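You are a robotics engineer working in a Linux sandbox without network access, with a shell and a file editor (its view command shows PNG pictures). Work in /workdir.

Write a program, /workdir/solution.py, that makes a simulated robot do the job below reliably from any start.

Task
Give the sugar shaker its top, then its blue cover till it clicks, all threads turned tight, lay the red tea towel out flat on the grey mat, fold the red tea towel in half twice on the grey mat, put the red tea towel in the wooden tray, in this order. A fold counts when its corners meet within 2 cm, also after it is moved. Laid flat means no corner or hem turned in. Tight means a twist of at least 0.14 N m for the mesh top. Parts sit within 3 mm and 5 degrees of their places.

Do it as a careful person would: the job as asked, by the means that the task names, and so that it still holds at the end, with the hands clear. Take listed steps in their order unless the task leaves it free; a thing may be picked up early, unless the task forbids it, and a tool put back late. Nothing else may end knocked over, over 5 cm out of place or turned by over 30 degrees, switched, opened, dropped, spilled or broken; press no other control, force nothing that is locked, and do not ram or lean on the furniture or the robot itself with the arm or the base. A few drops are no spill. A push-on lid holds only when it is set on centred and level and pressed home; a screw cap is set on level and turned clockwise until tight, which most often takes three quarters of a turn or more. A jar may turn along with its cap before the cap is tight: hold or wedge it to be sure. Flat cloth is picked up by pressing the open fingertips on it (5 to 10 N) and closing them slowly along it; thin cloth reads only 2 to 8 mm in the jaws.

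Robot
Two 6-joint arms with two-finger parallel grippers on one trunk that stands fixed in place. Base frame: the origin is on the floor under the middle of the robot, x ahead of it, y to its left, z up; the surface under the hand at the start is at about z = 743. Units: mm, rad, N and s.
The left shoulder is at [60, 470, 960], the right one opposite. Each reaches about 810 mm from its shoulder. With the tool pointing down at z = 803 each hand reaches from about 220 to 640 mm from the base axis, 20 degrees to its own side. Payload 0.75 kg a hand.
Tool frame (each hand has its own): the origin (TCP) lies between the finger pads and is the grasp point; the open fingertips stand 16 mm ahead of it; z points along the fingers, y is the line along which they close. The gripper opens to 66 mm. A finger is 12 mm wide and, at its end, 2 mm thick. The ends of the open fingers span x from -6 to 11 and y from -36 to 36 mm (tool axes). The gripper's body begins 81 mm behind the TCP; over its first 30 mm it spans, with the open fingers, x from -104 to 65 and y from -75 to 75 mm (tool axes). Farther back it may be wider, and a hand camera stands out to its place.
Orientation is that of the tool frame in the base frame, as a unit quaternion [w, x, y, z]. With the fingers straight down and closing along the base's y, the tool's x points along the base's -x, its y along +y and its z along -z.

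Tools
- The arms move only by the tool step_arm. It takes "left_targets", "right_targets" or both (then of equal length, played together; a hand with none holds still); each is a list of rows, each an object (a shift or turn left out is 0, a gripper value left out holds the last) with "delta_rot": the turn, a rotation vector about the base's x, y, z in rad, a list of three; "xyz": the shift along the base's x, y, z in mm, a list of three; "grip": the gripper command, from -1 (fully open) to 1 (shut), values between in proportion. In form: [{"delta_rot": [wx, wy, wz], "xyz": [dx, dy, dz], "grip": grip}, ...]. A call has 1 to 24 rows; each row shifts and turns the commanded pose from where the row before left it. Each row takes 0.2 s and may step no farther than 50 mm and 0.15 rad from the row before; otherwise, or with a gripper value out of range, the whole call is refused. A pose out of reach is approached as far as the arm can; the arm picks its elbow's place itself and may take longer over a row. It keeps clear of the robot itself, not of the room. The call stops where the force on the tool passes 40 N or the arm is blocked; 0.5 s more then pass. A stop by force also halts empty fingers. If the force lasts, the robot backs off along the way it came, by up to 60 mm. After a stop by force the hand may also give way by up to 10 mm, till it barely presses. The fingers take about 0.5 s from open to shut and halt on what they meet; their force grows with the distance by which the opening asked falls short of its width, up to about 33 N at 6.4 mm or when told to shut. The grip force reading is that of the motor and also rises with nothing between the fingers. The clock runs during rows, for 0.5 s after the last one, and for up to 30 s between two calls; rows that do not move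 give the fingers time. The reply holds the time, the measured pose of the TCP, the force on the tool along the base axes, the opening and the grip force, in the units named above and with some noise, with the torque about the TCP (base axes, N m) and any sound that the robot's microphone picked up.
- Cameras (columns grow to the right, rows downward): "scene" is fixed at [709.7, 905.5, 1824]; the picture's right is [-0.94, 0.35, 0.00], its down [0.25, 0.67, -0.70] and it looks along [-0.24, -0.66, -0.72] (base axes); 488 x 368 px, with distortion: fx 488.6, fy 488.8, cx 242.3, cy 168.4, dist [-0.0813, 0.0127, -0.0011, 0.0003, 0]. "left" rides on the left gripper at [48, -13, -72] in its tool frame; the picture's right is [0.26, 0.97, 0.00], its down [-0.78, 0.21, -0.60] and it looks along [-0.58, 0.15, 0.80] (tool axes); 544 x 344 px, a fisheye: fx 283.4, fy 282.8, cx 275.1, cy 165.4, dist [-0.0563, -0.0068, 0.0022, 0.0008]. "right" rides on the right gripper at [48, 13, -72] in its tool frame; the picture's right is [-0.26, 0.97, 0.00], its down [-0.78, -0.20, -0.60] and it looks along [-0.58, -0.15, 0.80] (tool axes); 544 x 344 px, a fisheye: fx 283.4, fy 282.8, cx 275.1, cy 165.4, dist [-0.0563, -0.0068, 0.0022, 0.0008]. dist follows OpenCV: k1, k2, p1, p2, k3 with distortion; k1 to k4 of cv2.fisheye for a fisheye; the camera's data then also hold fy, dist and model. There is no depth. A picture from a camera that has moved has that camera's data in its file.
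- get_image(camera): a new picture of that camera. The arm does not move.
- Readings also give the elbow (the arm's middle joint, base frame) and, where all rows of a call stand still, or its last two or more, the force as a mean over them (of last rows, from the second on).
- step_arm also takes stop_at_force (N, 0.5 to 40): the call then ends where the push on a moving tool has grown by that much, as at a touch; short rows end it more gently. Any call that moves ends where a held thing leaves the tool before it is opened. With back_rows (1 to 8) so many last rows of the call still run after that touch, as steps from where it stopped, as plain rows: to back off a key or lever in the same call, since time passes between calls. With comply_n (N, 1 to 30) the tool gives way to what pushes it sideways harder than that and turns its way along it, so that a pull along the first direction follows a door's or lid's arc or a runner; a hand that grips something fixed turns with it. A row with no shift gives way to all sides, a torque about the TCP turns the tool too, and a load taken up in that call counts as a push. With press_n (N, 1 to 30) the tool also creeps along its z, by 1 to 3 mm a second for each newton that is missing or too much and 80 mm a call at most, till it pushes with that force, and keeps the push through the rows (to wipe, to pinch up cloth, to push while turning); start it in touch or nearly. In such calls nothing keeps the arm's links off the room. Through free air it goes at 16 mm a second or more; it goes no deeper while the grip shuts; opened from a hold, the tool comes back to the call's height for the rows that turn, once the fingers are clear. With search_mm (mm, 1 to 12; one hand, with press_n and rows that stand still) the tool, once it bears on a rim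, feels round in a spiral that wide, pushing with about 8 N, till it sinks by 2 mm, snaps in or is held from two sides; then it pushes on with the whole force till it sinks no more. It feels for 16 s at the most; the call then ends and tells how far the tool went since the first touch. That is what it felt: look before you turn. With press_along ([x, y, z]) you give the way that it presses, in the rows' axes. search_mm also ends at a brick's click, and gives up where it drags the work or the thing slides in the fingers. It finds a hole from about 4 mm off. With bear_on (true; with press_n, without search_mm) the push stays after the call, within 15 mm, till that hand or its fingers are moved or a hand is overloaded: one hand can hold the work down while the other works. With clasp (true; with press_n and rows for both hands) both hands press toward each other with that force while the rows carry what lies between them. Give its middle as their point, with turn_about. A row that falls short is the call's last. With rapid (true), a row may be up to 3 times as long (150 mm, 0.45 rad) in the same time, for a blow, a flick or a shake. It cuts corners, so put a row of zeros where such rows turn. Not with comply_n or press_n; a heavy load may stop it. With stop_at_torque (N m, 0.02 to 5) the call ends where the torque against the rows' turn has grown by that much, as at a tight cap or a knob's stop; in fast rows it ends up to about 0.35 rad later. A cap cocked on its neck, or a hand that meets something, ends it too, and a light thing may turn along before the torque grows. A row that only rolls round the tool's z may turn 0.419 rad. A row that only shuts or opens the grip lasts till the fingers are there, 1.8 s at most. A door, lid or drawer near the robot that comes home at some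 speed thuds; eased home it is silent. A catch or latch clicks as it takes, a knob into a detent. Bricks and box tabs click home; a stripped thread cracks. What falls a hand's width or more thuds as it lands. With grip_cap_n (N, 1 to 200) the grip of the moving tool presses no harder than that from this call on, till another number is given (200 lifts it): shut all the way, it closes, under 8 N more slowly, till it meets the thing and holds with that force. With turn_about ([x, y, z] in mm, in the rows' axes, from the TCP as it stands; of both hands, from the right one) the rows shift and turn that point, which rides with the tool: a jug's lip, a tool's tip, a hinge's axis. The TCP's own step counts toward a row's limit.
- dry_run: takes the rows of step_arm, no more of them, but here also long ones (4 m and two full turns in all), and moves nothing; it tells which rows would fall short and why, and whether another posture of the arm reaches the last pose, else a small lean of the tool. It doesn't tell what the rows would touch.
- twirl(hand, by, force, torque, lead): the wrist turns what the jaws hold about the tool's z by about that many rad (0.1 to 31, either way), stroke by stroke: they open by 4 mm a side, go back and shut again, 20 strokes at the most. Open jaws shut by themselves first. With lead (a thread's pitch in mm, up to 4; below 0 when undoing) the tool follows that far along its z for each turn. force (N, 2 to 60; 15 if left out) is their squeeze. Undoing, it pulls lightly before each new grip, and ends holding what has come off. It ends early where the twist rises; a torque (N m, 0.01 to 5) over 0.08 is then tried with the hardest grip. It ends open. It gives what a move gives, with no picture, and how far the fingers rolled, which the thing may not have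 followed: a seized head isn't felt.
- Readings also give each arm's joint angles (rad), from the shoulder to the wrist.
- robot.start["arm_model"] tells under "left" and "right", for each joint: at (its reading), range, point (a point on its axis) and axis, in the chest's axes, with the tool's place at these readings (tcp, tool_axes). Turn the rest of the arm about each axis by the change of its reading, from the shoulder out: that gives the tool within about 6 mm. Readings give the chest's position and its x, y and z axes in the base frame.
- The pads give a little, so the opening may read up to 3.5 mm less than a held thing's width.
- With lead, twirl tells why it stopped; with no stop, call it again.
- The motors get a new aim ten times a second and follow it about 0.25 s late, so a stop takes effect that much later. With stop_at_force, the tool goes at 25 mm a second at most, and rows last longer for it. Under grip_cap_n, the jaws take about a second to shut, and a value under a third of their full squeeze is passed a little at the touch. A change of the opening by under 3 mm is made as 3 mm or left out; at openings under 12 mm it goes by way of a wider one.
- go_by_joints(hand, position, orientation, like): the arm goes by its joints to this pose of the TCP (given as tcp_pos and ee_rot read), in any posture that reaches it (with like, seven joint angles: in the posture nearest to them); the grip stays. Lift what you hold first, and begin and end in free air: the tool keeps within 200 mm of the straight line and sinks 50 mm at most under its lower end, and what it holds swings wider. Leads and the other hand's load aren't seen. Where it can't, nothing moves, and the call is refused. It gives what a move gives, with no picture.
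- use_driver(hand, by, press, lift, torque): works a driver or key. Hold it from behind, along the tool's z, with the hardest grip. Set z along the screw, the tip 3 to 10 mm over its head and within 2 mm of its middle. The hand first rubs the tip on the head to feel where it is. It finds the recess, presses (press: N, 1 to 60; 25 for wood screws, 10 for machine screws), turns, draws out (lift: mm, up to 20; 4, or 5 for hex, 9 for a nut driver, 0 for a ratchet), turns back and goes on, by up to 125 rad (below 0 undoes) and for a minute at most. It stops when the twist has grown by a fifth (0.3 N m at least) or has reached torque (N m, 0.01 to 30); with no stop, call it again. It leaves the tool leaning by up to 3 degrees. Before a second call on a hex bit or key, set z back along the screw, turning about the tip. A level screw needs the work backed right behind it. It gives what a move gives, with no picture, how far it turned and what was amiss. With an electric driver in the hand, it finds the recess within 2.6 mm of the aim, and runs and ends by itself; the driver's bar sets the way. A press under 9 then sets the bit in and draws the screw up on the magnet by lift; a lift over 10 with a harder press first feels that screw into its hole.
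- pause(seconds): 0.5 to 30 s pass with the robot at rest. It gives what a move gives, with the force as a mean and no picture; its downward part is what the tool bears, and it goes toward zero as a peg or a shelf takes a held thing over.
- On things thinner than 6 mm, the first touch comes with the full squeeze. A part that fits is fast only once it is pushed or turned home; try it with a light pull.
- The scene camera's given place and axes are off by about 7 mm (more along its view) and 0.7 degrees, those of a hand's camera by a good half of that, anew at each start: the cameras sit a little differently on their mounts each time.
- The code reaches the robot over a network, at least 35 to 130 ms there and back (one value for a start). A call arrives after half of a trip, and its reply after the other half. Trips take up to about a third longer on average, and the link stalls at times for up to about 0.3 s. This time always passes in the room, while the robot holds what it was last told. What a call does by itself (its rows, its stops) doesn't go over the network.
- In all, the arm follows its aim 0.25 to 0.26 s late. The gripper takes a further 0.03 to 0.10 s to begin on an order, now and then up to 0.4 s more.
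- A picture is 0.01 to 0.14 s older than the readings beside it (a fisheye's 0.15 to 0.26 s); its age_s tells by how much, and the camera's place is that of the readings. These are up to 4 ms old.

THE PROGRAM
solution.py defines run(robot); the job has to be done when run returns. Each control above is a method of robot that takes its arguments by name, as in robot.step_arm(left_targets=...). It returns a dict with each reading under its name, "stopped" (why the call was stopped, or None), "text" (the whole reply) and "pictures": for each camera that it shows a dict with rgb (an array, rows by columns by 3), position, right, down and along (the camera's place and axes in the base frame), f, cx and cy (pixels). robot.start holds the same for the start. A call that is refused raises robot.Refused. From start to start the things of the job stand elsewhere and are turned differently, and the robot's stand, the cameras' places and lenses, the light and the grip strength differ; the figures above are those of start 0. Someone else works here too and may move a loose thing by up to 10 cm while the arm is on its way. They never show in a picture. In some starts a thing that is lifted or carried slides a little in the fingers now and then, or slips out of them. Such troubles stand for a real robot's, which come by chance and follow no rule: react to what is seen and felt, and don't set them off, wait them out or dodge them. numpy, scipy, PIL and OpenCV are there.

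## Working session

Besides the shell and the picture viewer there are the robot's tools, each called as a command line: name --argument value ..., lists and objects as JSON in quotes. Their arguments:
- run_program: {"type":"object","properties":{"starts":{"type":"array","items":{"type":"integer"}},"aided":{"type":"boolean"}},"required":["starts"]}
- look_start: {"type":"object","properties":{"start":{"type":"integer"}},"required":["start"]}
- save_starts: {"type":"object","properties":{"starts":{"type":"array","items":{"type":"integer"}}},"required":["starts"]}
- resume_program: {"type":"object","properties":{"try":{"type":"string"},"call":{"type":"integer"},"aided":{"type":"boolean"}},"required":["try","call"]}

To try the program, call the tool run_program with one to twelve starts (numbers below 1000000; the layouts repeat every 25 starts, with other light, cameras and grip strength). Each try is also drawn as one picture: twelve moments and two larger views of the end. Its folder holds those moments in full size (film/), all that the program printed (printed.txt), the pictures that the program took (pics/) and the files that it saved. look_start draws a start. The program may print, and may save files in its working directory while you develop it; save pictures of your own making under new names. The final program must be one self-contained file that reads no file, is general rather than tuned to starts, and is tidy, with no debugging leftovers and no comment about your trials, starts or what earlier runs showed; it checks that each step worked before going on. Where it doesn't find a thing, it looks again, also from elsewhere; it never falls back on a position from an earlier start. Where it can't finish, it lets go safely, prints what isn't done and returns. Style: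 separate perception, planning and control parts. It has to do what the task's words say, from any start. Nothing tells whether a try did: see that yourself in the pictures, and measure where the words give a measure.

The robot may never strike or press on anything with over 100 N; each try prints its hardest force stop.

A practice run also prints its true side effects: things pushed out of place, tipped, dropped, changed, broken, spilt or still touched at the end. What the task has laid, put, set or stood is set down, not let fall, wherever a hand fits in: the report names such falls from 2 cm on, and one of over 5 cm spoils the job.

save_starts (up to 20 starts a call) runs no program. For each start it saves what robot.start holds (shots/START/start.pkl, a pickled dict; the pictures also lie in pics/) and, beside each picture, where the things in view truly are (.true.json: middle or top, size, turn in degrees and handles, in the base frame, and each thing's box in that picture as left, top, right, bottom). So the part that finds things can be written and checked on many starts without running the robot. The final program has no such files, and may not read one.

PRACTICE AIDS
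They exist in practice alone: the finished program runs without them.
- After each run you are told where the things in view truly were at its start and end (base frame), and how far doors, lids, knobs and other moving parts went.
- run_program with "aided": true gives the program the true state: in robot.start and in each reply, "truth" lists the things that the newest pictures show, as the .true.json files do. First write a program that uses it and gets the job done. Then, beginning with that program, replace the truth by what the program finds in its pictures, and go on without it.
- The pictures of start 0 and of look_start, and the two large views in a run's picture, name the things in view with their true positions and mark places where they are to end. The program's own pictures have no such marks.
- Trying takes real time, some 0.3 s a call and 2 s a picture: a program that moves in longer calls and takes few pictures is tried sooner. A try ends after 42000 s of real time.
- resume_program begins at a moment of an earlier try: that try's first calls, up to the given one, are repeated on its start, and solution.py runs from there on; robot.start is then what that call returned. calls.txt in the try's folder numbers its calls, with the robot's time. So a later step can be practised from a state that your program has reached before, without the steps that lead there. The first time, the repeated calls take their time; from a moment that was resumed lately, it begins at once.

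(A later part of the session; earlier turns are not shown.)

```bash
cd /workdir; cat src/68_cloth.py src/70_spread.py
```

```text
# ======================================================================================
# Planning: handling cloth
# ======================================================================================

PINCH_FORCE = 7.0
FIRM_GRIP = 14.0
THINNEST_GRIP, THICKEST_GRIP = 0.05, 25.0


def holds_cloth(arm):
    return THINNEST_GRIP < arm.opening < THICKEST_GRIP


def through(*stations):
    return {hand: [station[hand] for station in stations] for hand in stations[0]}


def pinch_pose(arm, point, closing):
    """Both fingertips on the table round a point, closing along a heading; None if out of reach."""
    azimuth = min(closing + np.pi / 2, closing - np.pi / 2, key=lambda angle: abs(wrap(angle - arm.bearing(point))))
    for lean in np.arange(0.0, 0.85, 0.05):
        pose = tip_pose(at_height(point, MAT_Z + 2), tool_pose(np.zeros(3), azimuth, lean))
        if arm.reaches(pose) and arm.reaches(shifted(pose, 50 * UP)):
            return pose
    return None


def pinch_inside(cloth, arm, opening):
    """The pinch nearest to the middle of the towel that has both fingertips well on the cloth."""
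    closing = arm.bearing(cloth.centre) + np.pi / 2
    offsets = np.mgrid[-90:91:3.0, -90:91:3.0].reshape(2, -1).T
    pads = np.array(list(itertools.product((-opening / 2, 0, opening / 2), (-4, 4))))
    depth = cloth.depth(cloth.centre + offsets[:, None] + pads @ turn(closing * UP)[:2, :2].T).min(1)
    costs = length(offsets) + 5 * np.clip(12 - depth, 0, None)
    return pinch_pose(arm, cloth.centre + offsets[costs.argmin()], closing)


def press_through(rig, rows, force):
    """Plays rows while pressing down, and goes on where cloth that shifts between the closing fingers ends a call."""
    while all(rows.values()):
        stop = re.search(r"row (\d+).*left the tool", rig.send(rows, press_n=force, press_along=DOWN)["stopped"] or "")
        if stop is None:
            break
        rows = {hand: part[max(int(stop[1]), 1):] for hand, part in rows.items()}


def slide_fingers(rig, shifts, start, end, force, count=10):
    """Changes the opening slowly while the fingertips press down and each hand makes its shift."""
    grips = [grip_for(opening) for opening in np.linspace(start, end, count + 1)[1:]]
    press_through(rig, {hand: [{"xyz": (shift / count + 0.001 * UP).tolist(), "grip": grip} for grip in grips]
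                        + [{"xyz": [0.0, 0.0, 0.0]}] * 2 for hand, shift in shifts.items()}, force)


def touch_down(rig, poses, opening, force):
    """Sets the fingertips on the cloth and presses."""
    rig.move({hand: shifted(pose, 50 * UP) for hand, pose in poses.items()}, grip=grip_for(opening))
    rig.settle({hand: shifted(pose, 15 * UP) for hand, pose in poses.items()}, tolerance=2.5, speed=120.0)
    rig.move(poses, speed=60.0)
    rig.hold_still(list(poses), [None] * 3, press_n=force, press_along=DOWN)


def pinch(rig, poses, opening, force=PINCH_FORCE, shifts=None):
    """Presses the open fingertips on the cloth and closes them slowly along it; lets go unless all hands hold it."""
    hands = list(poses)
    if any(pose is None for pose in poses.values()):
        return False
    touch_down(rig, poses, opening, force)
    slide_fingers(rig, shifts or dict.fromkeys(hands, np.zeros(3)), opening, 0.0, force)
    for arm in [rig.arms[hand] for hand in hands] * 2:
        if arm.squeeze < FIRM_GRIP:
            rig.hold_still([arm.hand], [grip_for(arm.opening + 4), SHUT, None])
    held = all(holds_cloth(rig.arms[hand]) for hand in hands)
    if not held:
        let_go(rig, hands, opening)
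    return held


def carry_cloth(rig, goals, holding, speed=170.0, **options):
    """A move that fails if one of the holding hands loses the towel or does not arrive."""
    stopped = rig.move(goals, speed=speed, **options)["stopped"]
    if not all(holds_cloth(rig.arms[hand]) for hand in holding):
        raise Failure("the towel slipped out of the fingers")
    if stopped:
        rig.move({hand: goal[-1] if isinstance(goal, list) else goal for hand, goal in goals.items()}, speed=speed)
    for hand in set(holding) & set(goals):
        rig.arms[hand].confirm(goals[hand])


def lifted(rig, hands, height):
    return {hand: rig.arms[hand].leaned(rig.arms[hand].tip + height * UP, rig.arms[hand].pose) for hand in hands}


def let_go(rig, hands, opening):
    rig.hold_still(hands, [grip_for(opening)])
    rig.move(lifted(rig, hands, 80.0), speed=120.0)

# ======================================================================================
# Planning: spreading the towel
# ======================================================================================

HANG_POINT = np.array([390.0, 0.0, 1310.0])
HANGING_ROLL = -2.4
CATCH_Z = 860.0
FIRST_DROP = 330.0
LONGEST_DROP = 475.0
CATCH_INSET = 20.0
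CORNER_OPENING = 44.0
CORNER_MARGINS = np.array([12.0, 9.0])
BEFORE_TABLE = -205.0
MAT_MARGIN = 16.0
DOG_EAR = 6.5
STRETCH_INSET = 22.0
STRETCH_FORCE = 3.0
OVERDRAW = np.array([6.0, 8.0])
OVERHANG = 42.0
FARTHEST_TOUCH = 705.0

# A hold on a corner: the angle from the tool's azimuth to the corner's bisector, how far inside the long and the short
# hem it is, and whether the cloth is pinched up into a ridge.
Hold = collections.namedtuple("Hold", "angle inset ridged")
CAUGHT = Hold(0.0, np.array([13.0, 20.0]), False)


def side_by_side(x, y, z, span, lean):
    return {hand: facing(hand, [x, y + SIDE[hand] * span / 2, z], lean) for hand in HANDS}


def hanging(hand, inward, roll, place=HANG_POINT, lean=1.4):
    """A hand that holds the towel up, rolled as far as it goes so that a corner caught from below hangs unbent."""
    roll *= 1 - 0.3 * (inward - 0.92)
    return tip_pose(place, tool_pose(np.zeros(3), -SIDE[hand] * inward, lean, -SIDE[hand] * roll))


def half_hanging(arm, roll, goal):
    """The pose half way between holding the towel from above and hanging it up, half way to the goal."""
    return hanging(arm.hand, 0.8, 0.6 * roll, (arm.tip + goal) / 2, 0.9)


def catch_lowest_corner(rig, holder, roll, drop):
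    """Takes the hanging towel's lowest corner edge-on with the free hand; gives its distance from the grip."""
    catcher, grip = other(holder), HANG_POINT.copy()

    def turns(share):
        return np.radians(10 + 85 * share), np.radians(80 + 40 * share)

    def towel_frame(share):
        return frame(grip, turn(-SIDE[holder] * turns(share)[0] * UP))

    def holder_pose(share):
        return hanging(holder, turns(share)[0], roll, grip)

    def catching(share, tip, setback):
        pose = facing(catcher, carry(towel_frame(share), tip) + CATCH_INSET * UP, 1.3, turns(share)[1])
        return shifted(pose, -setback * unit(at_height(pose[:3, 2], 0)))

    def watching(share, tip, swing, distance):
        pose = facing(catcher, np.zeros(3), 0.95, turns(share)[1] + swing)
        eye = carry(towel_frame(share), tip) + 50 * UP - distance * unit(at_height(pose[:3, 2], 0))
        return shifted(pose, eye - carry(pose, rig.calibration.seats[catcher][:3, 3]))

    def sightings(tip, stations, distance):
        """Looks from stations (share of the turn, swing round the tip); gives the tip and the sheet's heading."""
        eyes, guesses, widths = [], [], []
        for share, swing in stations:
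            for further, aside in ((0.0, 0.0), (50.0, 0.0), (30.0, 40.0), (30.0, -40.0)):
                aim = at_height(np.clip(tip, -70, 70), np.clip(tip[2] - further, -LONGEST_DROP - 15, -200))
                view = watching(share, aim, swing, distance + further) @ frame([0.0, aside, 0.0])
                carry_cloth(rig, {holder: holder_pose(share), catcher: view}, [holder], rest=6)
                camera, to_towel = rig.look(catcher, hide_arms=False), inverse(towel_frame(share))
                found = lowest_tip(camera, at_height(carry(towel_frame(share), aim), grip[2]))
                if found is not None:
                    eyes.append(carry(to_towel, camera.position))
                    guesses.append(carry(to_towel, found[0]))
                    widths.append(found[1] / length(found[0] - camera.position))
                    tip = meeting_point(eyes, guesses)
                    break
        if len(eyes) < 2 or length(tip[:2]) > 200 or not 150 < -tip[2] < LONGEST_DROP + 50:
            raise Failure("the hanging towel's lowest corner was not seen")
        return tip, sheet_heading([heading(tip - eye) for eye in eyes], np.array(widths) * length(tip - np.array(eyes)))

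    rig.hold_still([catcher], [OPEN])
    tip, sheet = sightings(-drop * UP, [(share, 0.0) for share in (0.9, 0.5, 0.1)], 270.0)
    edge_on = min(np.linspace(0, 1, 21), key=lambda share: abs(np.sin(SIDE[holder] * sum(turns(share)) - sheet)))
    crosswise = np.clip(edge_on + (0.6 if edge_on < 0.5 else -0.6), 0, 1)
    grip[2] = np.clip(CATCH_Z - tip[2], grip[2] - 100, grip[2])
    for share in (edge_on, edge_on, crosswise, crosswise):
        while share > 0.5 and not rig.arms[catcher].reaches(watching(share, tip, 0.0, 230.0)):
            share -= 0.05
        swing = 0.38 if share < 0.42 and rig.arms[catcher].reaches(watching(share, tip, 0.38, 250.0)) else -0.38
        carry_cloth(rig, {holder: holder_pose(share), catcher: watching(share, tip, swing, 250.0)}, [holder], rest=4)
        tip = sightings(tip, [(share, swing), (share, 0.0)], 230.0)[0]
        rig.move({catcher: catching(share, tip, 110.0)})
        rig.settle({catcher: [catching(share, tip, 70.0), catching(share, tip, -18.0)]}, tolerance=4.0, speed=120.0)
        rig.hold_still([catcher], [SHUT, None, None])
        if holds_cloth(rig.arms[catcher]):
            rig.arms[catcher].hold = CAUGHT
            return length(tip)
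        rig.hold_still([catcher], [OPEN])
        rig.move({catcher: catching(share, tip, 110.0)})
    raise Failure("the hanging towel's lowest corner was missed")


def bring_level(rig, holder, roll, span):
    """Brings both hands, each with its corner, to the same height."""
    catcher, level = other(holder), side_by_side(HANG_POINT[0], 0.0, 1100.0, 0.75 * span, 0.3)
    carry_cloth(rig, through({holder: half_hanging(rig.arms[holder], roll, level[holder][:3, 3]),
                              catcher: blend(rig.arms[catcher].pose, level[catcher], 0.5)}, level), HANDS)


def hand_over(rig, holder, roll):
    """Leaves the towel to the other hand, which hangs it up."""
    taker, aside = other(holder), facing(holder, [HANG_POINT[0], SIDE[holder] * 300, 1080], 0.6)
    rig.hold_still([holder], [OPEN])
    carry_cloth(rig, {holder: aside}, [taker])
    carry_cloth(rig, {taker: [half_hanging(rig.arms[taker], roll, HANG_POINT), hanging(taker, 1.5, roll)]}, [taker])


def holding_corner(arm, tip, inward):
    """The pose in which a held corner points along a level direction into the towel."""
    return arm.leaned(tip, tool_pose(np.zeros(3), heading(inward) - arm.hold.angle))


def pinch_corners(rig, end, corners):
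    """Pinches corners of the far (end 1) or near (-1) long hem along that hem, while the inner fingers stay put."""
    poses, shifts = {}, {}
    for hand, corner in corners.items():
        hem, side = (level_direction(heading(corner.inward) + sign * end * SIDE[hand] * np.pi / 4) for sign in (1, -1))
        shifts[hand] = CORNER_OPENING / 2 * hem
        point = corner.tip + (CORNER_MARGINS @ [side, hem] + shifts[hand])[:2]
        poses[hand] = pinch_pose(rig.arms[hand], point, heading(hem))
    if not pinch(rig, poses, CORNER_OPENING, shifts=shifts):
        return False
    for hand, corner in corners.items():
        azimuth = heading(poses[hand][:3, 1]) - np.pi / 2
        rig.arms[hand].hold = Hold(heading(corner.inward) - azimuth, CORNER_MARGINS + [2.0, CORNER_OPENING], True)
    return True


def take_corner(rig, hand, corner, ends=(1, 1, 1)):
    """Pinches a corner after a close look at it; the ends say along which of its hems each try closes."""
    for end in ends:
        cloth = ClothMap(look_down(rig, {hand: corner.tip + 30 * corner.inward}, 200.0))
        corner = cloth.corner(corner.tip, corner.inward)
        if pinch_corners(rig, end, {hand: corner}):
            return
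    raise Failure("the fingers closed without the towel")


def take_by_middle(rig, cloth):
    hand = nearest_hand(rig, cloth.centre)
    retire(rig, [other(hand)])
    if not pinch(rig, {hand: pinch_inside(cloth, rig.arms[hand], 44.0)}, 44.0):
        raise Failure("the fingers closed without the towel")
    return hand, FIRST_DROP


def take_by_corner(rig, cloth):
    def awkwardness(hand, corner):
        return 2 * corner.bluntness + ((rig.arms[hand].distance(corner.tip) - 420) / 50) ** 2

    hand, corner = min(itertools.product(HANDS, cloth.corners().values()), key=lambda pair: awkwardness(*pair))
    retire(rig, [other(hand)])
    take_corner(rig, hand, corner, (1, -1, 1))
    return hand, LONGEST_DROP


def lift_towel(rig, cloth):
    """Picks the towel up, a heap by its middle and else by a corner, and hangs it up; gives the hand and the drop."""
    hand = nearest_hand(rig, cloth.centre)
    retire(rig, [other(hand)])
    cloth = ClothMap(cloth.cameras + look_twice(rig, hand, cloth.centre, 320.0), MAT_Z + 10)
    if cloth.share < 0.04:
        raise Failure("the towel is not where it was seen")
    first, second = (take_by_middle, take_by_corner) if cloth.share < 0.48 else (take_by_corner, take_by_middle)
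    try:
        hand, drop = first(rig, cloth)
    except Failure:
        hand, drop = second(rig, cloth)
    arm = rig.arms[hand]
    carry_cloth(rig, {hand: [lifted(rig, [hand], 130.0)[hand],
                             facing(hand, at_height((arm.tip + HANG_POINT) / 2, 1150.0), 1.0, 1.2),
                             hanging(hand, 1.5, 0.0)]}, [hand])
    return hand, drop


def lay_diagonal(rig, span):
    """Draws the towel by its taut diagonal onto the mat, so that both free corners show; the hands keep hold."""
    x, y = rig.calibration.mat[0] - MAT_SIZE[0] / 2 + MAT_MARGIN, max(rig.calibration.mat[1], 0.0)

    def station(x, height):
        return {hand: holding_corner(arm, [x, y + SIDE[hand] * (span - 4) / 2, MAT_Z + height], [0, -SIDE[hand]])
                for hand, arm in rig.arms.items()}

    carry_cloth(rig, through(station(450.0, 320.0), station(600.0, 275.0)), HANDS, rest=2)
    carry_cloth(rig, through(station(570.0, 235.0), station(x + 60, 40.0), station(x, 14.0)), HANDS,
                speed=140.0, rest=2)


def flaps(camera, grips):
    """Of a towel doubled between two grips: the free end of each hand's long hem, and how surely its flap is on top."""
    long, short = TOWEL_SIZE[::-1] ** 2 / length(TOWEL_SIZE)
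    ends, scores = {}, dict.fromkeys(HANDS, 0.0)
    for hand in HANDS:
        along = unit(grips[other(hand)] - grips[hand])
        across = SIDE[hand] * np.array([-along[1], along[0]])
        held = grips[hand] - CATCH_INSET * along
        try:
            ends[hand] = ClothMap([camera]).corner(held + long * along + 0.92 * np.sqrt(long * short) * across,
                                                   -across - 0.2 * along, 90.0)
        except Failure:
            continue
        hem = ends[hand].tip - held
        inward = -SIDE[hand] * unit([-hem[1], hem[0]])
        scores[hand] = stripes_along(camera, held + 0.28 * hem, held + 0.68 * hem, inward)
    return ends, scores


def take_upper_flap(rig, favoured):
    """Moves one hand from the laid diagonal to the free corner on top; gives the other hand and whether it worked."""
    grips = {hand: arm.tip[:2] for hand, arm in rig.arms.items()}
    scores = flaps(rig.look("scene"), grips)[1]
    keeper = max(HANDS, key=lambda hand: scores[hand] + 0.1 * (hand == favoured))
    free = other(keeper)
    let_go(rig, [free], 44.0)
    ends, scores = flaps(look_down(rig, {free: (grips[free] + grips[keeper]) / 2 + [110.0, 0.0]}, 300.0)[0], grips)
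    if keeper not in ends or scores[keeper] < max(scores[free], 0.2):
        return keeper, False
    take_corner(rig, free, ends[keeper])
    return keeper, TOWEL_SIZE[0] < length(rig.arms[keeper].tip - rig.arms[free].tip) < TOWEL_SIZE[1]


def take_long_hem(rig, holder, drop):
    """Changes hands at the hanging towel's lowest corner till a diagonal is held, and from it gets a long hem."""
    roll, favoured = 0.0, None
    for count in range(7):
        span = catch_lowest_corner(rig, holder, roll, drop)
        bring_level(rig, holder, roll, span)
        holder = other(holder)
        if count and span > TOWEL_SIZE[1] + 30:
            lay_diagonal(rig, min(span, LONGEST_DROP) - CATCH_INSET)
            holder, taken = take_upper_flap(rig, favoured)
            if taken:
                return
            favoured = other(holder)
            carry_cloth(rig, lifted(rig, [holder], 200.0), [holder])
        roll, drop = HANGING_ROLL, LONGEST_DROP
        hand_over(rig, other(holder), roll)
    raise Failure("no long hem of the towel was caught")


def towel_place(rig):
    """The frame of the spread towel's middle: on the mat, as near to the robot's middle as its margin lets it."""
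    slack, mat = (MAT_SIZE - TOWEL_SIZE) / 2 - MAT_MARGIN, mat_frame(rig.calibration.mat)
    return mat @ frame([-slack[0], np.clip(-mat[1, 3], -slack[1], slack[1]), 0.0])


def lay_by_hem(rig, end):
    """Hangs the towel up and draws it out flat: by its far hem over the table's edge, or by its near one."""
    place, finish = towel_place(rig), end * TOWEL_SIZE[0] / 2

    def station(x, height):
        return {hand: holding_corner(arm, carry(place, [x - end * arm.hold.inset[0],
                                                        SIDE[hand] * (TOWEL_SIZE[1] / 2 - arm.hold.inset[1]), height]),
                                     [-end, -SIDE[hand]])
                for hand, arm in rig.arms.items()}

    carry_cloth(rig, through(lifted(rig, HANDS, 70.0), station(-20.0, 230.0), station(-20.0, 310.0)), HANDS)
    if end > 0:
        route = [(BEFORE_TABLE + 12, 300.0), (BEFORE_TABLE + 12, 70.0), (BEFORE_TABLE + 120, 50.0)]
    else:
        route = [(min(220.0, 650.0 - place[0, 3]), 285.0), (125.0, 245.0), (40.0, 185.0)]
    route += [(finish - 30 * end, 35.0), (finish, 12.0)]
    carry_cloth(rig, through(*[station(*point) for point in route]), HANDS, speed=140.0)
    rig.settle(station(finish, 12.0), tolerance=3.0, speed=60.0)
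    rig.move(station(finish, 4.0), speed=60.0)
    rig.hold_still(HANDS, [grip_for(12.0)])
    shifts = {hand: arm.hold.ridged * SIDE[hand] * CORNER_OPENING / 2 * place[:3, 1] for hand, arm in rig.arms.items()}
    slide_fingers(rig, shifts, 12.0, CORNER_OPENING + 4, 2.0, 8)
    rig.move(lifted(rig, HANDS, 80.0), speed=120.0)


def find_towel(rig):
    """A rough map of the towel: by the scene camera, or else by the hands' cameras."""
    retire(rig, HANDS)
    for y in (None, 420.0, 200.0):
        cameras = ([rig.look("scene")] if y is None else
                   look_down(rig, {hand: np.array([470.0, SIDE[hand] * y]) for hand in HANDS}, 380.0))
        try:
            cloth = ClothMap(cameras, MAT_Z + 15)
        except Failure:
            continue
        if cloth.share > 0.07:
            return cloth
    raise Failure("the red towel was not found")


def survey(rig, place, *stations):
    """Maps the towel from above; each station gives a point of the place's frame for each hand that looks."""
    rise(rig, list(stations[0]), 860.0)
    return ClothMap([camera for station in stations for camera in
                     look_down(rig, {hand: carry(place, [*point, 0.0]) for hand, point in station.items()}, 230.0)])


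def bluntest(corners):
    return max(corner.bluntness for corner in corners.values())


def lies_flat(rig, cloth, corners):
    """Whether the towel fills its whole rectangle, and that on the mat."""
    place, miss = fit_rectangle(corners, TOWEL_SIZE)
    tips = carry(inverse(mat_frame(rig.calibration.mat)), [at_height(corner.tip, MAT_Z) for corner in corners.values()])
    return (miss < 7.5 and bluntest(corners) < DOG_EAR and cloth.dent(place, TOWEL_SIZE) < 10
            and np.all(np.abs(tips[:, :2]) < MAT_SIZE / 2 + 12))


def hem_flaws(corners):
    """For both long hems: how much is missing of their length and of their corners."""
    return {end: abs(size - TOWEL_SIZE[1]) + 2 * max(corners[end, hand].bluntness for hand in HANDS)
            for end, size in zip((1, -1), side_lengths(corners)[1])}


def draw_over_edges(rig, corners):
    """Slides the towel past each edge of the mat and back, so that the edge catches and opens what is tucked under."""
    place, mat = fit_rectangle(corners, TOWEL_SIZE)[0], mat_frame(rig.calibration.mat)
    points = {hand: carry(place, [0.0, 0.3 * SIDE[hand] * TOWEL_SIZE[1], 3.0]) for hand in HANDS}
    tips, trips = np.array([at_height(corner.tip, MAT_Z) for corner in corners.values()]), []
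    for axis, sign in itertools.product((0, 1), (1, -1)):
        way = sign * mat[:3, axis]
        hindmost = max(np.sort(tips @ way)[2] - OVERHANG, *(point @ way + 8 for point in points.values()))
        steps = [step for step in np.arange(0.0, mat[:3, 3] @ way + MAT_SIZE[axis] / 2 - hindmost, 2.0)
                 if all(arm.distance(points[hand] + step * way) < FARTHEST_TOUCH for hand, arm in rig.arms.items())]
        trips.append(max(steps, default=0.0) * way)
    poses = {hand: upright(arm, points[hand]) for hand, arm in rig.arms.items()}
    for trip in trips + [np.zeros(3)]:
        poses = {hand: arm.leaned(points[hand] + trip, poses[hand]) for hand, arm in rig.arms.items()}
    touch_down(rig, poses, 0.0, STRETCH_FORCE)
    for trip, sign in itertools.product(trips, (1, -1)):
        slide_fingers(rig, dict.fromkeys(HANDS, sign * trip), 0.0, 0.0, STRETCH_FORCE, 12)
    rig.move(lifted(rig, HANDS, 80.0), speed=120.0)


def stretch_diagonal(rig, corners):
    """Draws the ends of the slacker diagonal apart under the fingertips."""
    end = min((1, -1), key=lambda end: length(corners[end, "left"].tip - corners[-end, "right"].tip))
    place, poses, shifts = blend(fit_rectangle(corners, TOWEL_SIZE)[0], towel_place(rig), 0.25), {}, {}
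    for hand, arm in rig.arms.items():
        corner, signs = corners[end * SIDE[hand], hand], np.array([end, 1.0]) * SIDE[hand]
        point = at_height(corner.tip + STRETCH_INSET * corner.inward, MAT_Z + 3)
        poses[hand] = arm.leaned(point, upright(arm, point))
        shifts[hand] = carry(place, [*signs * (TOWEL_SIZE / 2 + OVERDRAW), 0.0]) - at_height(corner.tip, MAT_Z)
    touch_down(rig, poses, 0.0, STRETCH_FORCE)
    slide_fingers(rig, shifts, 0.0, 0.0, STRETCH_FORCE)
    rig.move(lifted(rig, HANDS, 80.0), speed=120.0)


def smooth_towel(rig):
    """Opens and stretches the towel, or lays it anew by its better hem, till it is flat; gives its map."""
    stations = [{hand: (x, SIDE[hand] * y) for hand in HANDS} for x, y in ((115, 185), (-125, 165))]
    end, lays, remedies = 1, 0, []
    while True:
        cloth = survey(rig, towel_place(rig), *stations)
        if cloth.share < 0.75:
            raise Failure("the towel did not open")
        corners = cloth.corners()
        if lies_flat(rig, cloth, corners):
            return cloth
        shortfall = np.max(TOWEL_SIZE - np.min(side_lengths(corners), axis=1))
        turned_in = bluntest(corners) >= DOG_EAR or shortfall > (11 if remedies else 22)
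        if len(remedies) < 5 and fit_rectangle(corners, TOWEL_SIZE)[1] < 52:
            remedies.append(draw_over_edges if turned_in and draw_over_edges not in remedies[-1:] else stretch_diagonal)
            remedies[-1](rig, corners)
            continue
        flaws = hem_flaws(corners)
        end = end if flaws[end] + 8 < flaws[-end] else -end
        if lays == 3 or flaws[end] > 45:
            raise Failure("the towel did not come to lie flat")
        lays, remedies = lays + 1, []
        if pinch_corners(rig, end, {hand: corners[end, hand] for hand in HANDS}):
            lay_by_hem(rig, end)


def spread_towel(rig):
    """Lays the towel out flat on the mat; gives its map."""
    take_long_hem(rig, *lift_towel(rig, find_towel(rig)))
    lay_by_hem(rig, 1)
    return smooth_towel(rig)


def put_towel_down(rig):
    """Lays the towel on the mat if a hand holds it up, lets go and takes the hands away."""
    idle, arm = sorted(rig.arms.values(), key=lambda arm: (holds_cloth(arm), arm.opening < THICKEST_GRIP, arm.tip[2]))
    hand, place = arm.hand, towel_place(rig)
    rig.hold_still([idle.hand], [OPEN])
    retire(rig, [idle.hand])
    if arm.opening < THICKEST_GRIP and arm.tip[2] > MAT_Z + 30:
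        rise(rig, [hand], 1100.0)
        rig.roll(hand, -arm.joints[5])
        route = [at_height(place[:3, 3] * [0.9, 0, 0], 1100.0), carry(place, [0.0, SIDE[hand] * 160, 15.0])]
        rig.move({hand: [arm.leaned(point, upright(arm, point)) for point in route]}, speed=170.0)
    rig.hold_still([hand], [OPEN])
    retire(rig, HANDS)
```

```bash
cd /workdir; cat src/74_fold.py src/90_run.py src/20_cloth_vision.py
```

```text
# ======================================================================================
# Planning: folding the towel and putting it away
# ======================================================================================

PACKET_SIZE = np.array([136.0, 203.0])
HEM_INSET = 13.0
CREASE_DEPTH = 22.0
SWING_LEAN = 0.5
FAINTEST_CREASE = 0.26

# What a packet may show at the most: the distance between its free corners and the height of a lump near them.
Limits = collections.namedtuple("Limits", "gap lump")
ON_MAT, IN_TRAY = Limits(15.5, 4.5), Limits(12.5, 6.0)
WIDEST_GAP = 20.0

# The first fold, as legs of places ahead of the towel's middle, heights, and tilts of the left and the right hand;
# the hems come down at a flat angle, so that they trail.
DRAPE = (((10, 165, 0, 0), (135, 155, 0.45, 0.3)),
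         ((122, 129, 0.4, 0.25), (60, 110, 0.15, 0), (5, 82, 0, 0), (-35, 50, 0.2, 0), (-80, 18, 0.4, 0)))
DRAPE_END = (-100, 8, 0.4, 0)

# The second fold, as legs of angles round the crease's middle (degrees), heights, and reaches beyond its half length.
SWING = (((-90, 60, -3), (-88, 135, -3), (-60, 140, -3), (-25, 130, -3)),
         ((10, 105, -3), (45, 72, 2), (65, 55, 6), (77, 45, 9), (88.5, 32, 12)))
SWING_END = (88.6, 10, 14)

# The way of the packet's folded corner in the tray's frame, as legs of places and courses (degrees); the packet trails
# behind it and so turns along the tray.
SLED = (((-65, 150, 70, -98), (-68, -30, 70, -92)),
        ((-52, -97, 70, -80), (0, -113, 62, -62), (37, -93, 48, -46), (56, -68, 25, -38)))
SLED_END = (66, -56, 8, -34)


def tilted(azimuth, tilt, lean=0.0):
    """A tool's axes that close across the azimuth, lean toward it and are tilted to its left."""
    return turn(tilt * level_direction(azimuth)) @ tool_pose(np.zeros(3), azimuth, lean)[:3, :3]


def gripping(arm, tip, azimuth, tilt=0.0, least_lean=0.0):
    """The tilted pose with the fingertips at a point that leans no more than the reach asks."""
    for lean in np.arange(least_lean, 1.2, 0.05):
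        pose = tip_pose(tip, tilted(azimuth, tilt, lean))
        if arm.reaches(pose) and arm.reaches(shifted(pose, 20 * UP)):
            return pose
    raise Failure("the towel lies out of reach")


def release_crease(rig, hand, outward):
    arm = rig.arms[hand]
    rig.hold_still([hand], [grip_for(arm.opening + 12)])
    rig.move({hand: arm.leaned(arm.tip + 70 * UP + 25 * outward, arm.pose)}, speed=80.0)


def fold_lengthwise(rig, corners):
    """Lifts the flat towel by the middles of its short hems and lays it down doubled; the hands keep hold."""
    place, poses = towel_place(rig), {}
    leans = {"left": 0.0, "right": SWING_LEAN}
    for hand, arm in rig.arms.items():
        far, near = corners[1, hand].tip, corners[-1, hand].tip
        azimuth = heading(far - near) - np.pi / 2
        middle = at_height((far + near) / 2, MAT_Z + 2) + SIDE[hand] * HEM_INSET * level_direction(azimuth)
        poses[hand] = gripping(arm, middle, azimuth, 0.0, leans[hand])
    rig.move({"right": [shifted(tool_pose(poses["right"][:3, 3], azimuth), 120 * UP) for azimuth in (0.0, -np.pi / 2)]})
    if not pinch(rig, poses, 46.0):
        raise Failure("the fingers closed without the towel")
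    span = length(rig.arms["left"].tip - rig.arms["right"].tip)
    shift = np.clip(rig.calibration.mat[1] - 50, -135.0, -20.0) - place[1, 3]

    def station(x, height, *tilts):
        return {hand: gripping(rig.arms[hand], carry(place, [x, shift + SIDE[hand] * span / 2, height]),
                               heading(-place[:3, 1]), tilt, leans[hand]) for hand, tilt in zip(HANDS, tilts)}

    hanging_up, laying = ([station(*point) for point in leg] for leg in DRAPE)
    carry_cloth(rig, through(lifted(rig, HANDS, 58.0), *hanging_up), HANDS, speed=120.0, rest=3)
    carry_cloth(rig, through(*laying), HANDS, speed=100.0)
    rig.settle(station(*DRAPE_END), speed=80.0, tolerance=3.0)


def pin_end(rig, pivot, radius):
    """Holds the strip's left end down by its hem, near its free corners; gives the strip's half length at them."""
    arm, (across, along) = rig.arms["left"], pivot[:3, :2].T
    expected = carry(pivot, [PACKET_SIZE[0] + 10, radius + HEM_INSET, 0.0])
    cameras = look_down(rig, {arm.hand: expected - 30 * across}, 190.0)
    corner = ClothMap(cameras).corner(expected, -across - along)
    miss = (corner.tip - expected[:2]) @ pivot[:2, :2]
    if not -6 < miss[0] < 7.5 or abs(miss[1]) > 20 or crease_across(cameras[0], corner) > FAINTEST_CREASE:
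        raise Failure("the first fold did not come out square")
    pose = gripping(arm, at_height(corner.tip, MAT_Z + 6) - 28 * across - 12 * along, heading(-along) - 0.4, 0.0, 0.7)
    rig.move({arm.hand: shifted(pose, 50 * UP)}, grip=SHUT)
    rig.settle({arm.hand: shifted(pose, 12 * UP)}, tolerance=2.0, speed=100.0)
    rig.move({arm.hand: pose}, speed=50.0)
    rig.hold_still([arm.hand], [None] * 3, press_n=4.0, press_along=DOWN, bear_on=True)
    return radius + miss[1] - 2


def fold_across(rig):
    """Swings the right end of the crease round the crease's middle onto its left end; gives the packet's frame."""
    arm = rig.arms["right"]
    start, goal = (at_height(rig.arms[hand].tip, MAT_Z) for hand in ("right", "left"))
    pivot = frame((start + goal) / 2, turn((heading(goal - start) - np.pi / 2) * UP))
    pivot = shifted(pivot, -CREASE_DEPTH * pivot[:3, 0])
    radius = length(goal - start) / 2
    release_crease(rig, "left", -pivot[:3, 0])
    radii = [radius, pin_end(rig, pivot, radius)]

    def station(angle, height, beyond):
        azimuth = heading(pivot[:3, 0]) + np.radians(angle)
        side, reach = np.clip(-(angle + 40) / 45, -1, 1), np.interp(angle, (0, 75), radii) + beyond
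        tip = (pivot[:3, 3] + np.sqrt(reach ** 2 - height ** 2) * level_direction(azimuth)
               + side * CREASE_DEPTH * level_direction(azimuth + np.pi / 2) + height * UP)
        return {arm.hand: gripping(arm, tip, azimuth, -0.4 * np.clip(angle / 60, 0, 1), SWING_LEAN)}

    for leg in SWING:
        carry_cloth(rig, through(*[station(*point) for point in leg]), [arm.hand], speed=110.0)
    pin = rig.arms["left"].pose
    rig.move({"left": [shifted(pin, up * UP + left * LEFT) for up, left in ((5, 0), (15, 15), (50, 70))]}, speed=100.0)
    rig.settle(station(*SWING_END), tolerance=2.0, speed=50.0)
    release_crease(rig, arm.hand, -pivot[:3, 0])
    retire(rig, ["left"])
    return pivot @ frame([*PACKET_SIZE / 2, 0.0])


def inspect_packet(rig, place, phase, limits):
    """The twice folded towel's corners, from the folded one to the stack of the free ones at the frame's far left."""
    whole = survey(rig, place, {"right": (0, 60)}, {"right": (0, -60)})
    corners = sorted(whole.corners().values(), key=lambda corner: corner.tip @ place[:2, :2] @ PACKET_SIZE)
    tips, stack = np.array([corner.tip for corner in corners]), corners[-1]
    spans = sorted(length(one - two) for one, two in itertools.combinations(tips, 2))
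    if whole.share > 0.31 or np.abs(spans - np.repeat([*PACKET_SIZE, length(PACKET_SIZE)], 2)).max() > 35:
        raise Failure("the folded towel does not lie square")
    z = place[2, 3] + 7
    cloth = ClothMap(look_down(rig, {nearest_hand(rig, stack.tip): stack.tip + 28 * stack.inward}, 170.0, 0.0, 0.1), z)
    free = stacked_tips(cloth, cloth.corner(stack.tip, stack.inward), z + 2, phase)
    if length(free[:, None] - free).max() > limits.gap:
        raise Failure("the folded towel's corners do not meet")
    if lump_height(whole.cameras + cloth.cameras, tips, place[2, 3]) > limits.lump:
        raise Failure("the folded towel bulges as over a corner that is turned in")
    retire(rig, ["left"])
    return tips


def find_tray(rig, hint=None):
    """The tray's frame, from close by."""
    hand = "right"
    tray = spot_tray([rig.look("scene")], 5.0) if hint is None else hint
    targets = [] if tray is None else [tray[:3, 3]]
    for target in targets + [np.array([x, -450.0, TABLE_Z]) for x in (420.0, 600.0)]:
        for _ in range(3):
            tray = spot_tray(look_twice(rig, hand, target, 330.0), 3.0)
            if tray is None:
                break
            if length((tray[:3, 3] - target)[:2]) < 45:
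                return tray
            target = tray[:3, 3]
    raise Failure("the wooden tray was not found")


def shovel_corner(rig, arm, tip, inward):
    """Pushes one finger under a folded corner and clamps all its layers on that finger."""
    hand, shares = arm.hand, np.linspace(0, 1, 11)
    openings, poses = 44.0 - 40.0 * shares, []
    for share, opening in zip(shares, openings):
        point = at_height(tip, MAT_Z + 1) + (37 * share - 5) * inward
        pose = gripping(arm, point, heading(inward) - np.pi / 2, 0.2 + 0.3 * share ** 2)
        poses.append(shifted(pose, opening / 2 * pose[:3, 1]))
    rig.move({hand: shifted(poses[0], 50 * UP)}, grip=grip_for(openings[0]))
    rig.settle({hand: shifted(poses[0], 14 * UP)}, tolerance=2.0, speed=120.0)
    rig.move({hand: poses[0]}, speed=60.0)
    rig.hold_still([hand], [None] * 3, press_n=6.0, press_along=DOWN)
    rows = [{"xyz": (after - before)[:3, 3].tolist(), "grip": grip_for(opening),
             "delta_rot": turn_vector(after[:3, :3] @ before[:3, :3].T).tolist()}
            for before, after, opening in zip(poses, poses[1:], openings[1:])]
    press_through(rig, {hand: rows + [{"xyz": [0.0, 0.0, 0.0], "grip": SHUT}] * 2}, 6.0)
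    rig.hold_still([hand], [None, None])


def put_in_tray(rig, tips):
    """Takes the packet by its folded corner and draws it over the tray's rim; gives the tray's frame."""
    arm, tray = rig.arms["right"], find_tray(rig)
    shovel_corner(rig, arm, tips[0], level_direction(heading(tips[-1] - tips[0])))
    if not holds_cloth(arm):
        raise Failure("the fingers did not get the corner of the folded towel")

    def station(x, y, height, course):
        axes = tilted(heading(tray[:3, 0]) + np.radians(course + 90), 0.5)
        return {arm.hand: arm.leaned(carry(tray, [x, y, height]), axes)}

    carry_cloth(rig, {arm.hand: shifted(arm.pose, 40 * UP - 20 * LEFT)}, [arm.hand], speed=110.0)
    for leg in SLED:
        carry_cloth(rig, through(*[station(*point) for point in leg]), [arm.hand], speed=110.0)
    rig.settle(station(*SLED_END), tolerance=3.0, speed=50.0)
    outward = tray[:3, :3] @ level_direction(np.radians(SLED_END[3]))
    rig.move({arm.hand: shifted(arm.pose, 8 * UP + 4 * outward)}, speed=15.0, grip=grip_for(36.0), rest=1)
    way_out = [arm.leaned(arm.tip + up * UP + out * outward, arm.pose) for up, out in ((8, 12), (80, 25))]
    rig.move({arm.hand: way_out}, speed=80.0)
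    return tray


def check_tray(rig, tray, phase):
    """Looks whether the packet lies square and within the tray's rim."""
    tray = find_tray(rig, tray)
    tips = inspect_packet(rig, tray @ frame(np.zeros(3), turn(np.pi / 2 * UP)), phase, IN_TRAY)
    tips = (tips - tray[:2, 3]) @ tray[:2, :2]
    if np.any(np.abs(tips) > TRAY_SIZE / 2 + 18) or length(tips.mean(0)) > 58:
        raise Failure("the folded towel does not lie within the tray")


def fold_and_store(rig, setbacks):
    """Takes the towel from wherever it lies to the tray; each setback narrows the margin asked for on the mat."""
    limits = ON_MAT._replace(gap=min(ON_MAT.gap + 0.75 * setbacks, WIDEST_GAP))
    cloth = spread_towel(rig)
    corners = cloth.corners()
    phase = plaid_phase(cloth, corners[-1, "right"], MAT_Z + 2)[0]
    fold_lengthwise(rig, corners)
    tips = inspect_packet(rig, fold_across(rig), phase, limits)
    check_tray(rig, put_in_tray(rig, tips), phase)


# ======================================================================================
# The job
# ======================================================================================

def run(robot):
    rig = Rig(robot)
    steps = [("get ready", lambda: persist(rig, lambda count: calibrate(rig), 2)),
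             ("give the sugar shaker its top and its cover", lambda: assemble_shaker(rig)),
             ("lay out and fold the red tea towel and put it in the tray",
              lambda: persist(rig, lambda count: fold_and_store(rig, count), 20, put_towel_down))]
    try:
        while steps:
            steps[0][1]()
            del steps[0]
        retire(rig, HANDS)
    except Failure as failure:
        print("Stopped:", failure)
    for name, _ in steps:
        print("Not done:", name)

# ======================================================================================
# Perception: the towel
# ======================================================================================

def redness(camera):
    """How far each pixel's hue lies toward the towel's red; about 0 for the table, the mat and the wood."""
    red, green, blue = np.log(cv2.GaussianBlur(camera.rgb, (0, 0), 0.7) + 10.0).transpose(2, 0, 1)
    hue = red + blue - 2 * green
    plain = (np.abs(hue) < 0.09) & (green > np.log(80.0))
    hue = hue - (np.median(hue[plain]) if plain.any() else 0.0)
    return np.where((red > green + 0.05) & (red > np.log(45.0)), hue, 0.0).astype(np.float32)


Corner = collections.namedtuple("Corner", "tip inward bluntness")


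class ClothMap:
    """The towel's footprint; nearer cameras count far more."""

    STEP = 1.5

    def __init__(self, cameras, z=MAT_Z + 2):
        self.cameras, self.grid = cameras, Grid(TABLE_AREA, self.STEP)
        points = np.dstack([self.grid.xy, np.full(self.grid.xy.shape[:2], z)])
        votes = np.zeros(points.shape[:2])
        for camera in cameras:
            pixels, nearness = camera.project(points), (200 / length(points - camera.position)) ** 6
            valid, hue = camera.sees(pixels), sample(redness(camera), pixels)
            red = cv2.morphologyEx((hue > 0.1).astype(np.uint8), cv2.MORPH_OPEN, disc(1)) & valid
            cloth = cv2.morphologyEx(red, cv2.MORPH_CLOSE, disc(20))
            votes += cv2.erode(valid.astype(np.uint8), disc(3)) * nearness * (2.0 * cloth - 1)
        contours = cv2.findContours((votes > 0).astype(np.uint8), cv2.RETR_EXTERNAL, cv2.CHAIN_APPROX_NONE)[0]
        if not contours:
            raise Failure("the red towel is not in sight")
        contour = max(contours, key=cv2.contourArea)
        self.mask = cv2.drawContours(np.zeros(votes.shape, np.uint8), [contour], 0, 1, -1)
        beside_bare = cv2.dilate((votes < 0).astype(np.uint8), disc(2))[contour[:, 0, 1], contour[:, 0, 0]] > 0
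        self.outline = self.grid.place(contour[beside_bare, 0])
        self.share = self.mask.sum() * self.STEP ** 2 / TOWEL_SIZE.prod()
        self.depths = cv2.distanceTransform(self.mask, cv2.DIST_L2, 5) * self.STEP

    @property
    def centre(self):
        return self.grid.xy[self.mask > 0].mean(0)

    def depth(self, points):
        """How far inside the footprint these points lie."""
        return sample(self.depths, self.grid.cell(points))

    def dent(self, place, size):
        """How far the outline reaches into a rectangle at the most."""
        inside = np.abs((self.outline - place[:2, 3]) @ place[:2, :2])
        return np.min(size / 2 - inside, axis=1).max()

    def corner(self, near, inward, within=70.0):
        """The outline's tip near a point, the direction that halves it, and how much it lacks of a square corner."""
        close = self.outline[length(self.outline - near[:2]) < within]
        if len(close) < 20:
            raise Failure("a corner of the towel is not where it was expected")
        inward = unit(inward[:2])
        for _ in range(3):
            reach = close @ inward
            tip = close[reach < reach.min() + 2].mean(0)
            offsets = self.outline - tip
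            ring, side = np.abs(length(offsets) - 50) < 25, offsets @ [-inward[1], inward[0]]
            hems = [offsets[ring & (sign * side > 0)].astype(np.float32) for sign in (1, -1)]
            if min(map(len, hems)) < 10:
                break
            lines = np.array([cv2.fitLine(hem, cv2.DIST_HUBER, 0, 0.01, 0.01).reshape(2, 2) for hem in hems])
            inward = unit(np.sign(np.sum(lines[:, 0] * lines[:, 1], 1)) @ lines[:, 0] + 0.01 * inward)
        reach = close @ inward
        return Corner(tip, inward, np.ptp(close[reach < reach.min() + 6] @ [-inward[1], inward[0]]) / 2 - 6)

    def corners(self):
        """The four corners, by end (1 is far from the robot, -1 near) and by the hand on whose side they lie."""
        box = cv2.boxPoints(cv2.minAreaRect(self.grid.xy[self.mask > 0].astype(np.float32)))
        corners = {}
        for end, hand in itertools.product((1, -1), HANDS):
            index = np.argmax((box - box.mean(0)) @ [end / np.ptp(box[:, 0]), SIDE[hand] / np.ptp(box[:, 1])])
            sides = unit(box[[index - 1, index - 3]] - box[index])
            nearest = self.outline[np.argmin(length(self.outline - box[index]))]
            corners[end, hand] = self.corner(nearest, sides.sum(0), 70.0)
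        return corners


def fit_rectangle(corners, size):
    """The frame of the rectangle of this size that fits four corners best, and the largest miss of a corner."""
    tips = np.array([at_height(corner.tip, MAT_Z) for corner in corners.values()])
    ideal = np.array([[end * size[0] / 2, SIDE[hand] * size[1] / 2, 0.0] for end, hand in corners])
    place = frame(tips.mean(0), turn(np.arctan2(np.cross(ideal, tips)[:, 2].sum(), np.sum(ideal * tips)) * UP))
    return place, length(carry(place, ideal) - tips).max()


def side_lengths(corners):
    """Of four corners: the lengths of the two sides that lead away from the robot, and of the two others."""
    return (np.array([length(corners[1, hand].tip - corners[-1, hand].tip) for hand in HANDS]),
            np.array([length(corners[end, "left"].tip - corners[end, "right"].tip) for end in (1, -1)]))


def stripes_along(camera, start, end, inward):
    """The share of the pattern's contrast, in a band inside a hem, that stays the same along that hem."""
    shade, best = np.log(camera.rgb[..., 1] + 10), 0.0
    for slant in np.linspace(-12, 12, 7):
        line = np.linspace(start - slant * inward, end + slant * inward, 60)
        band = line[:, None] + np.arange(8.0, 66.0, 2.0)[:, None] * inward
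        pixels = camera.project(np.dstack([band, np.full(band.shape[:2], MAT_Z + 5)]))
        values, valid = sample(shade, pixels), camera.sees(pixels)
        if valid.mean() > 0.5:
            values = (values - values[valid].mean()) * valid
            best = max(best, np.var(values.mean(0)) / (np.var(values) + 1e-9) / valid.mean())
    return best


def plaid_phase(cloth, corner, z):
    """How far a crossing of the plaid's stripes lies from a corner's tip along both hems, and their directions."""
    camera = min(cloth.cameras, key=lambda camera: length(camera.position[:2] - corner.tip))
    depths, fits = np.mgrid[14.0:92.0, 14.0:92.0].reshape(2, -1).T, []
    angles = 2 * np.pi * depths / PLAID_PERIOD
    waves = np.c_[np.sin(angles), np.cos(angles), np.ones(len(depths))]
    for twist in np.radians(np.arange(-16, 17, 2)):
        axes = turn((heading(corner.inward) - np.pi / 4 + twist) * UP)[:, :2].T
        pixels = camera.project(at_height(corner.tip, z) + depths[None] @ axes)
        red, green, _ = np.log(sample(camera.rgb, pixels)[0] + 10).T
        weights = camera.sees(pixels)[0] * np.exp(-(length(depths - 42) / 42) ** 2)
        terms = np.linalg.lstsq(waves * weights[:, None], (green - red) * weights, rcond=None)[0]
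        misfit = length((waves @ terms - green + red) * weights) / (length(weights) + 1e-9)
        fits.append((misfit, np.arctan2(terms[:2], terms[2:4]) * PLAID_PERIOD / (2 * np.pi), axes[:, :2]))
    return min(fits, key=lambda fit: fit[0])[1:]


def stacked_tips(cloth, stack, z, top_phase):
    """The corners that show in a stack from above: the uppermost by its plaid, and those that stick out under it."""
    phase, axes = plaid_phase(cloth, stack, z)
    close = cloth.outline[length(cloth.outline - stack.tip) < 50]
    directions = [level_direction(heading(stack.inward) + side)[:2] for side in (-0.4, 0, 0.4)]
    return np.array([stack.tip + ((phase - top_phase + 11) % PLAID_PERIOD - 11) @ axes]
                    + [close[np.argmin(close @ direction)] for direction in directions])


def crease_across(camera, corner):
    """How clearly a dark line runs across a corner of two layers, as where the upper one's tip is tucked under."""
    axes = turn((heading(corner.inward) - np.pi / 4) * UP)[:, :2].T
    points = at_height(corner.tip, MAT_Z + 3) + np.mgrid[-1:31:0.5, -1:31:0.5].transpose(1, 2, 0) @ axes
    shade = cv2.GaussianBlur(np.log(sample(camera.rgb, camera.project(points))[..., 0] + 10), (0, 0), 1.5)
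    return cv2.filter2D(cv2.Sobel(shade, -1, 1, 1), -1, np.eye(13)[::-1].copy())[12:-12, 12:-12].max()


def relief(cameras, points):
    """How high the plaid lies over a raster of points: where its pictures from several places agree best."""
    def blurred(values, width):
        return cv2.GaussianBlur(values.astype(np.float32), (0, 0), width)

    shades = [blurred(np.log((camera.rgb[..., 0] + 10) / (camera.rgb[..., 1] + 10)), 0.7) for camera in cameras]
    heights, scores = np.arange(-6.0, 32.0), []
    for height in heights:
        views = []
        for camera, shade in zip(cameras, shades):
            pixels = camera.project(points + height * UP)
            values, valid = sample(shade, pixels), camera.sees(pixels)
            views.append(((values - blurred(values * valid, 3) / (blurred(valid, 3) + 1e-3)) * valid, valid))
        sums = np.sum([(blurred(one * two, 5), np.sqrt(blurred(one ** 2 * in_two, 5) * blurred(two ** 2 * in_one, 5)))
                       for (one, in_one), (two, in_two) in itertools.combinations(views, 2)], axis=0)
        scores.append((sums[0] / (sums[1] + 1e-4)).ravel())
    return heights[0] + peak_offsets(np.transpose(scores))[0].reshape(points.shape[:2])


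def lump_height(cameras, tips, z):
    """How far a packet bulges on average near the last of its four tips, as it does over a corner that is turned in."""
    hems = unit(sorted(tips[1:3] - tips[3], key=length))
    points = at_height(tips[3], z) + np.mgrid[0:120:1.5, 0:120:1.5].transpose(1, 2, 0) @ np.pad(hems, ((0, 0), (0, 1)))
    heights = relief(cameras, points)[4:, 4:]
    return heights[:66, :46].mean() - np.percentile(heights, 25)


def lowest_tip(camera, grip):
    """A guess at the lowest point of the towel that hangs from the grip and its width just above, or None."""
    step, across = 1.5, unit(np.cross(grip - camera.position, UP))
    drop, side = np.meshgrid(np.arange(0.0, grip[2] - MAT_Z, step), np.arange(-180.0, 180.0, step), indexing="ij")
    points = grip + side[..., None] * across - drop[..., None] * UP
    pixels = camera.project(points)
    valid = camera.sees(pixels)
    red = cv2.morphologyEx((valid & (sample(redness(camera), pixels) > 0.1)).astype(np.uint8), cv2.MORPH_OPEN,
                           np.ones((3, 1), np.uint8))
    _, labels, stats, _ = cv2.connectedComponentsWithStats(cv2.morphologyEx(red, cv2.MORPH_CLOSE, disc(5)))
    towel = (labels > 0) & (stats[labels, cv2.CC_STAT_AREA] > 400)
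    if not towel.any():
        return None
    rows, columns = np.nonzero(towel)
    row, column = rows.max(), int(np.median(columns[rows >= rows.max() - 1]))
    if row + 5 > len(valid) or not valid[row:row + 5, max(column - 4, 0):column + 5].all():
        return None
    _, parts = cv2.connectedComponents(towel[max(row - 17, 0):row + 1].astype(np.uint8))
    own = parts[-1][towel[row]][0]
    return points[row, column], step * np.sum(parts[0] == own)


def meeting_point(eyes, guesses):
    """The point nearest to the lines of sight from the eyes through the guesses, as low as the lowest line passes."""
    eyes, guesses = np.array(eyes), np.array(guesses)
    rays, distances = unit(guesses - eyes), length(guesses - eyes)
    weights = (np.eye(3) - 0.999 * rays[:, :, None] * rays[:, None]) / distances[:, None, None] ** 2
    point = np.linalg.solve(weights.sum(0), np.einsum("nij,nj->i", weights, guesses))
    return at_height(point, np.min(eyes[:, 2] + rays[:, 2] * length(point - eyes)))


def sheet_heading(headings, widths):
    """The heading of an upright sheet that looks this wide along these headings."""
    candidates = np.radians(np.arange(0.0, 180.0, 3.0))
    shown = np.abs(np.sin(np.array(headings) - candidates[:, None]))
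    return candidates[np.argmax(shown @ widths / length(shown))]


# ======================================================================================
# Perception: the tray
# ======================================================================================

def spot_tray(cameras, step):
    """The frame of the middle of the tray's floor, with x along its length, or None."""
    grid = Grid(TABLE_AREA, step)
    votes = np.zeros(grid.xy.shape[:2])
    for camera in cameras:
        colours, valid = grid.view(camera, TRAY_RIM_Z)
        red, green, blue = np.log((colours + 5) / table_white(camera)).transpose(2, 0, 1)
        wood = (green - blue > 0.15) & (red - green > 0.05) & (red - green < 1.5 * (green - blue)) & (red > -1.5)
        red_cloth = ((red + blue - 2 * green > 0.2) & (red - green > 0.3)).astype(np.uint8)
        red_cloth = cv2.morphologyEx(red_cloth, cv2.MORPH_OPEN, disc(1))
        covered = cv2.morphologyEx(red_cloth, cv2.MORPH_CLOSE, disc(13 / step))
        votes += valid * np.where(covered, 0.3, 2.0 * wood - 1)
    votes = np.clip(votes, -1, 1)
    x, y, angle, score = best_rectangle(grid, votes, -votes, TRAY_SIZE, 15.0, np.radians(np.arange(-44, 45, 2)))
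    return frame([x, y, TRAY_FLOOR_Z], turn(angle * UP)) if score > 0.4 else None
```

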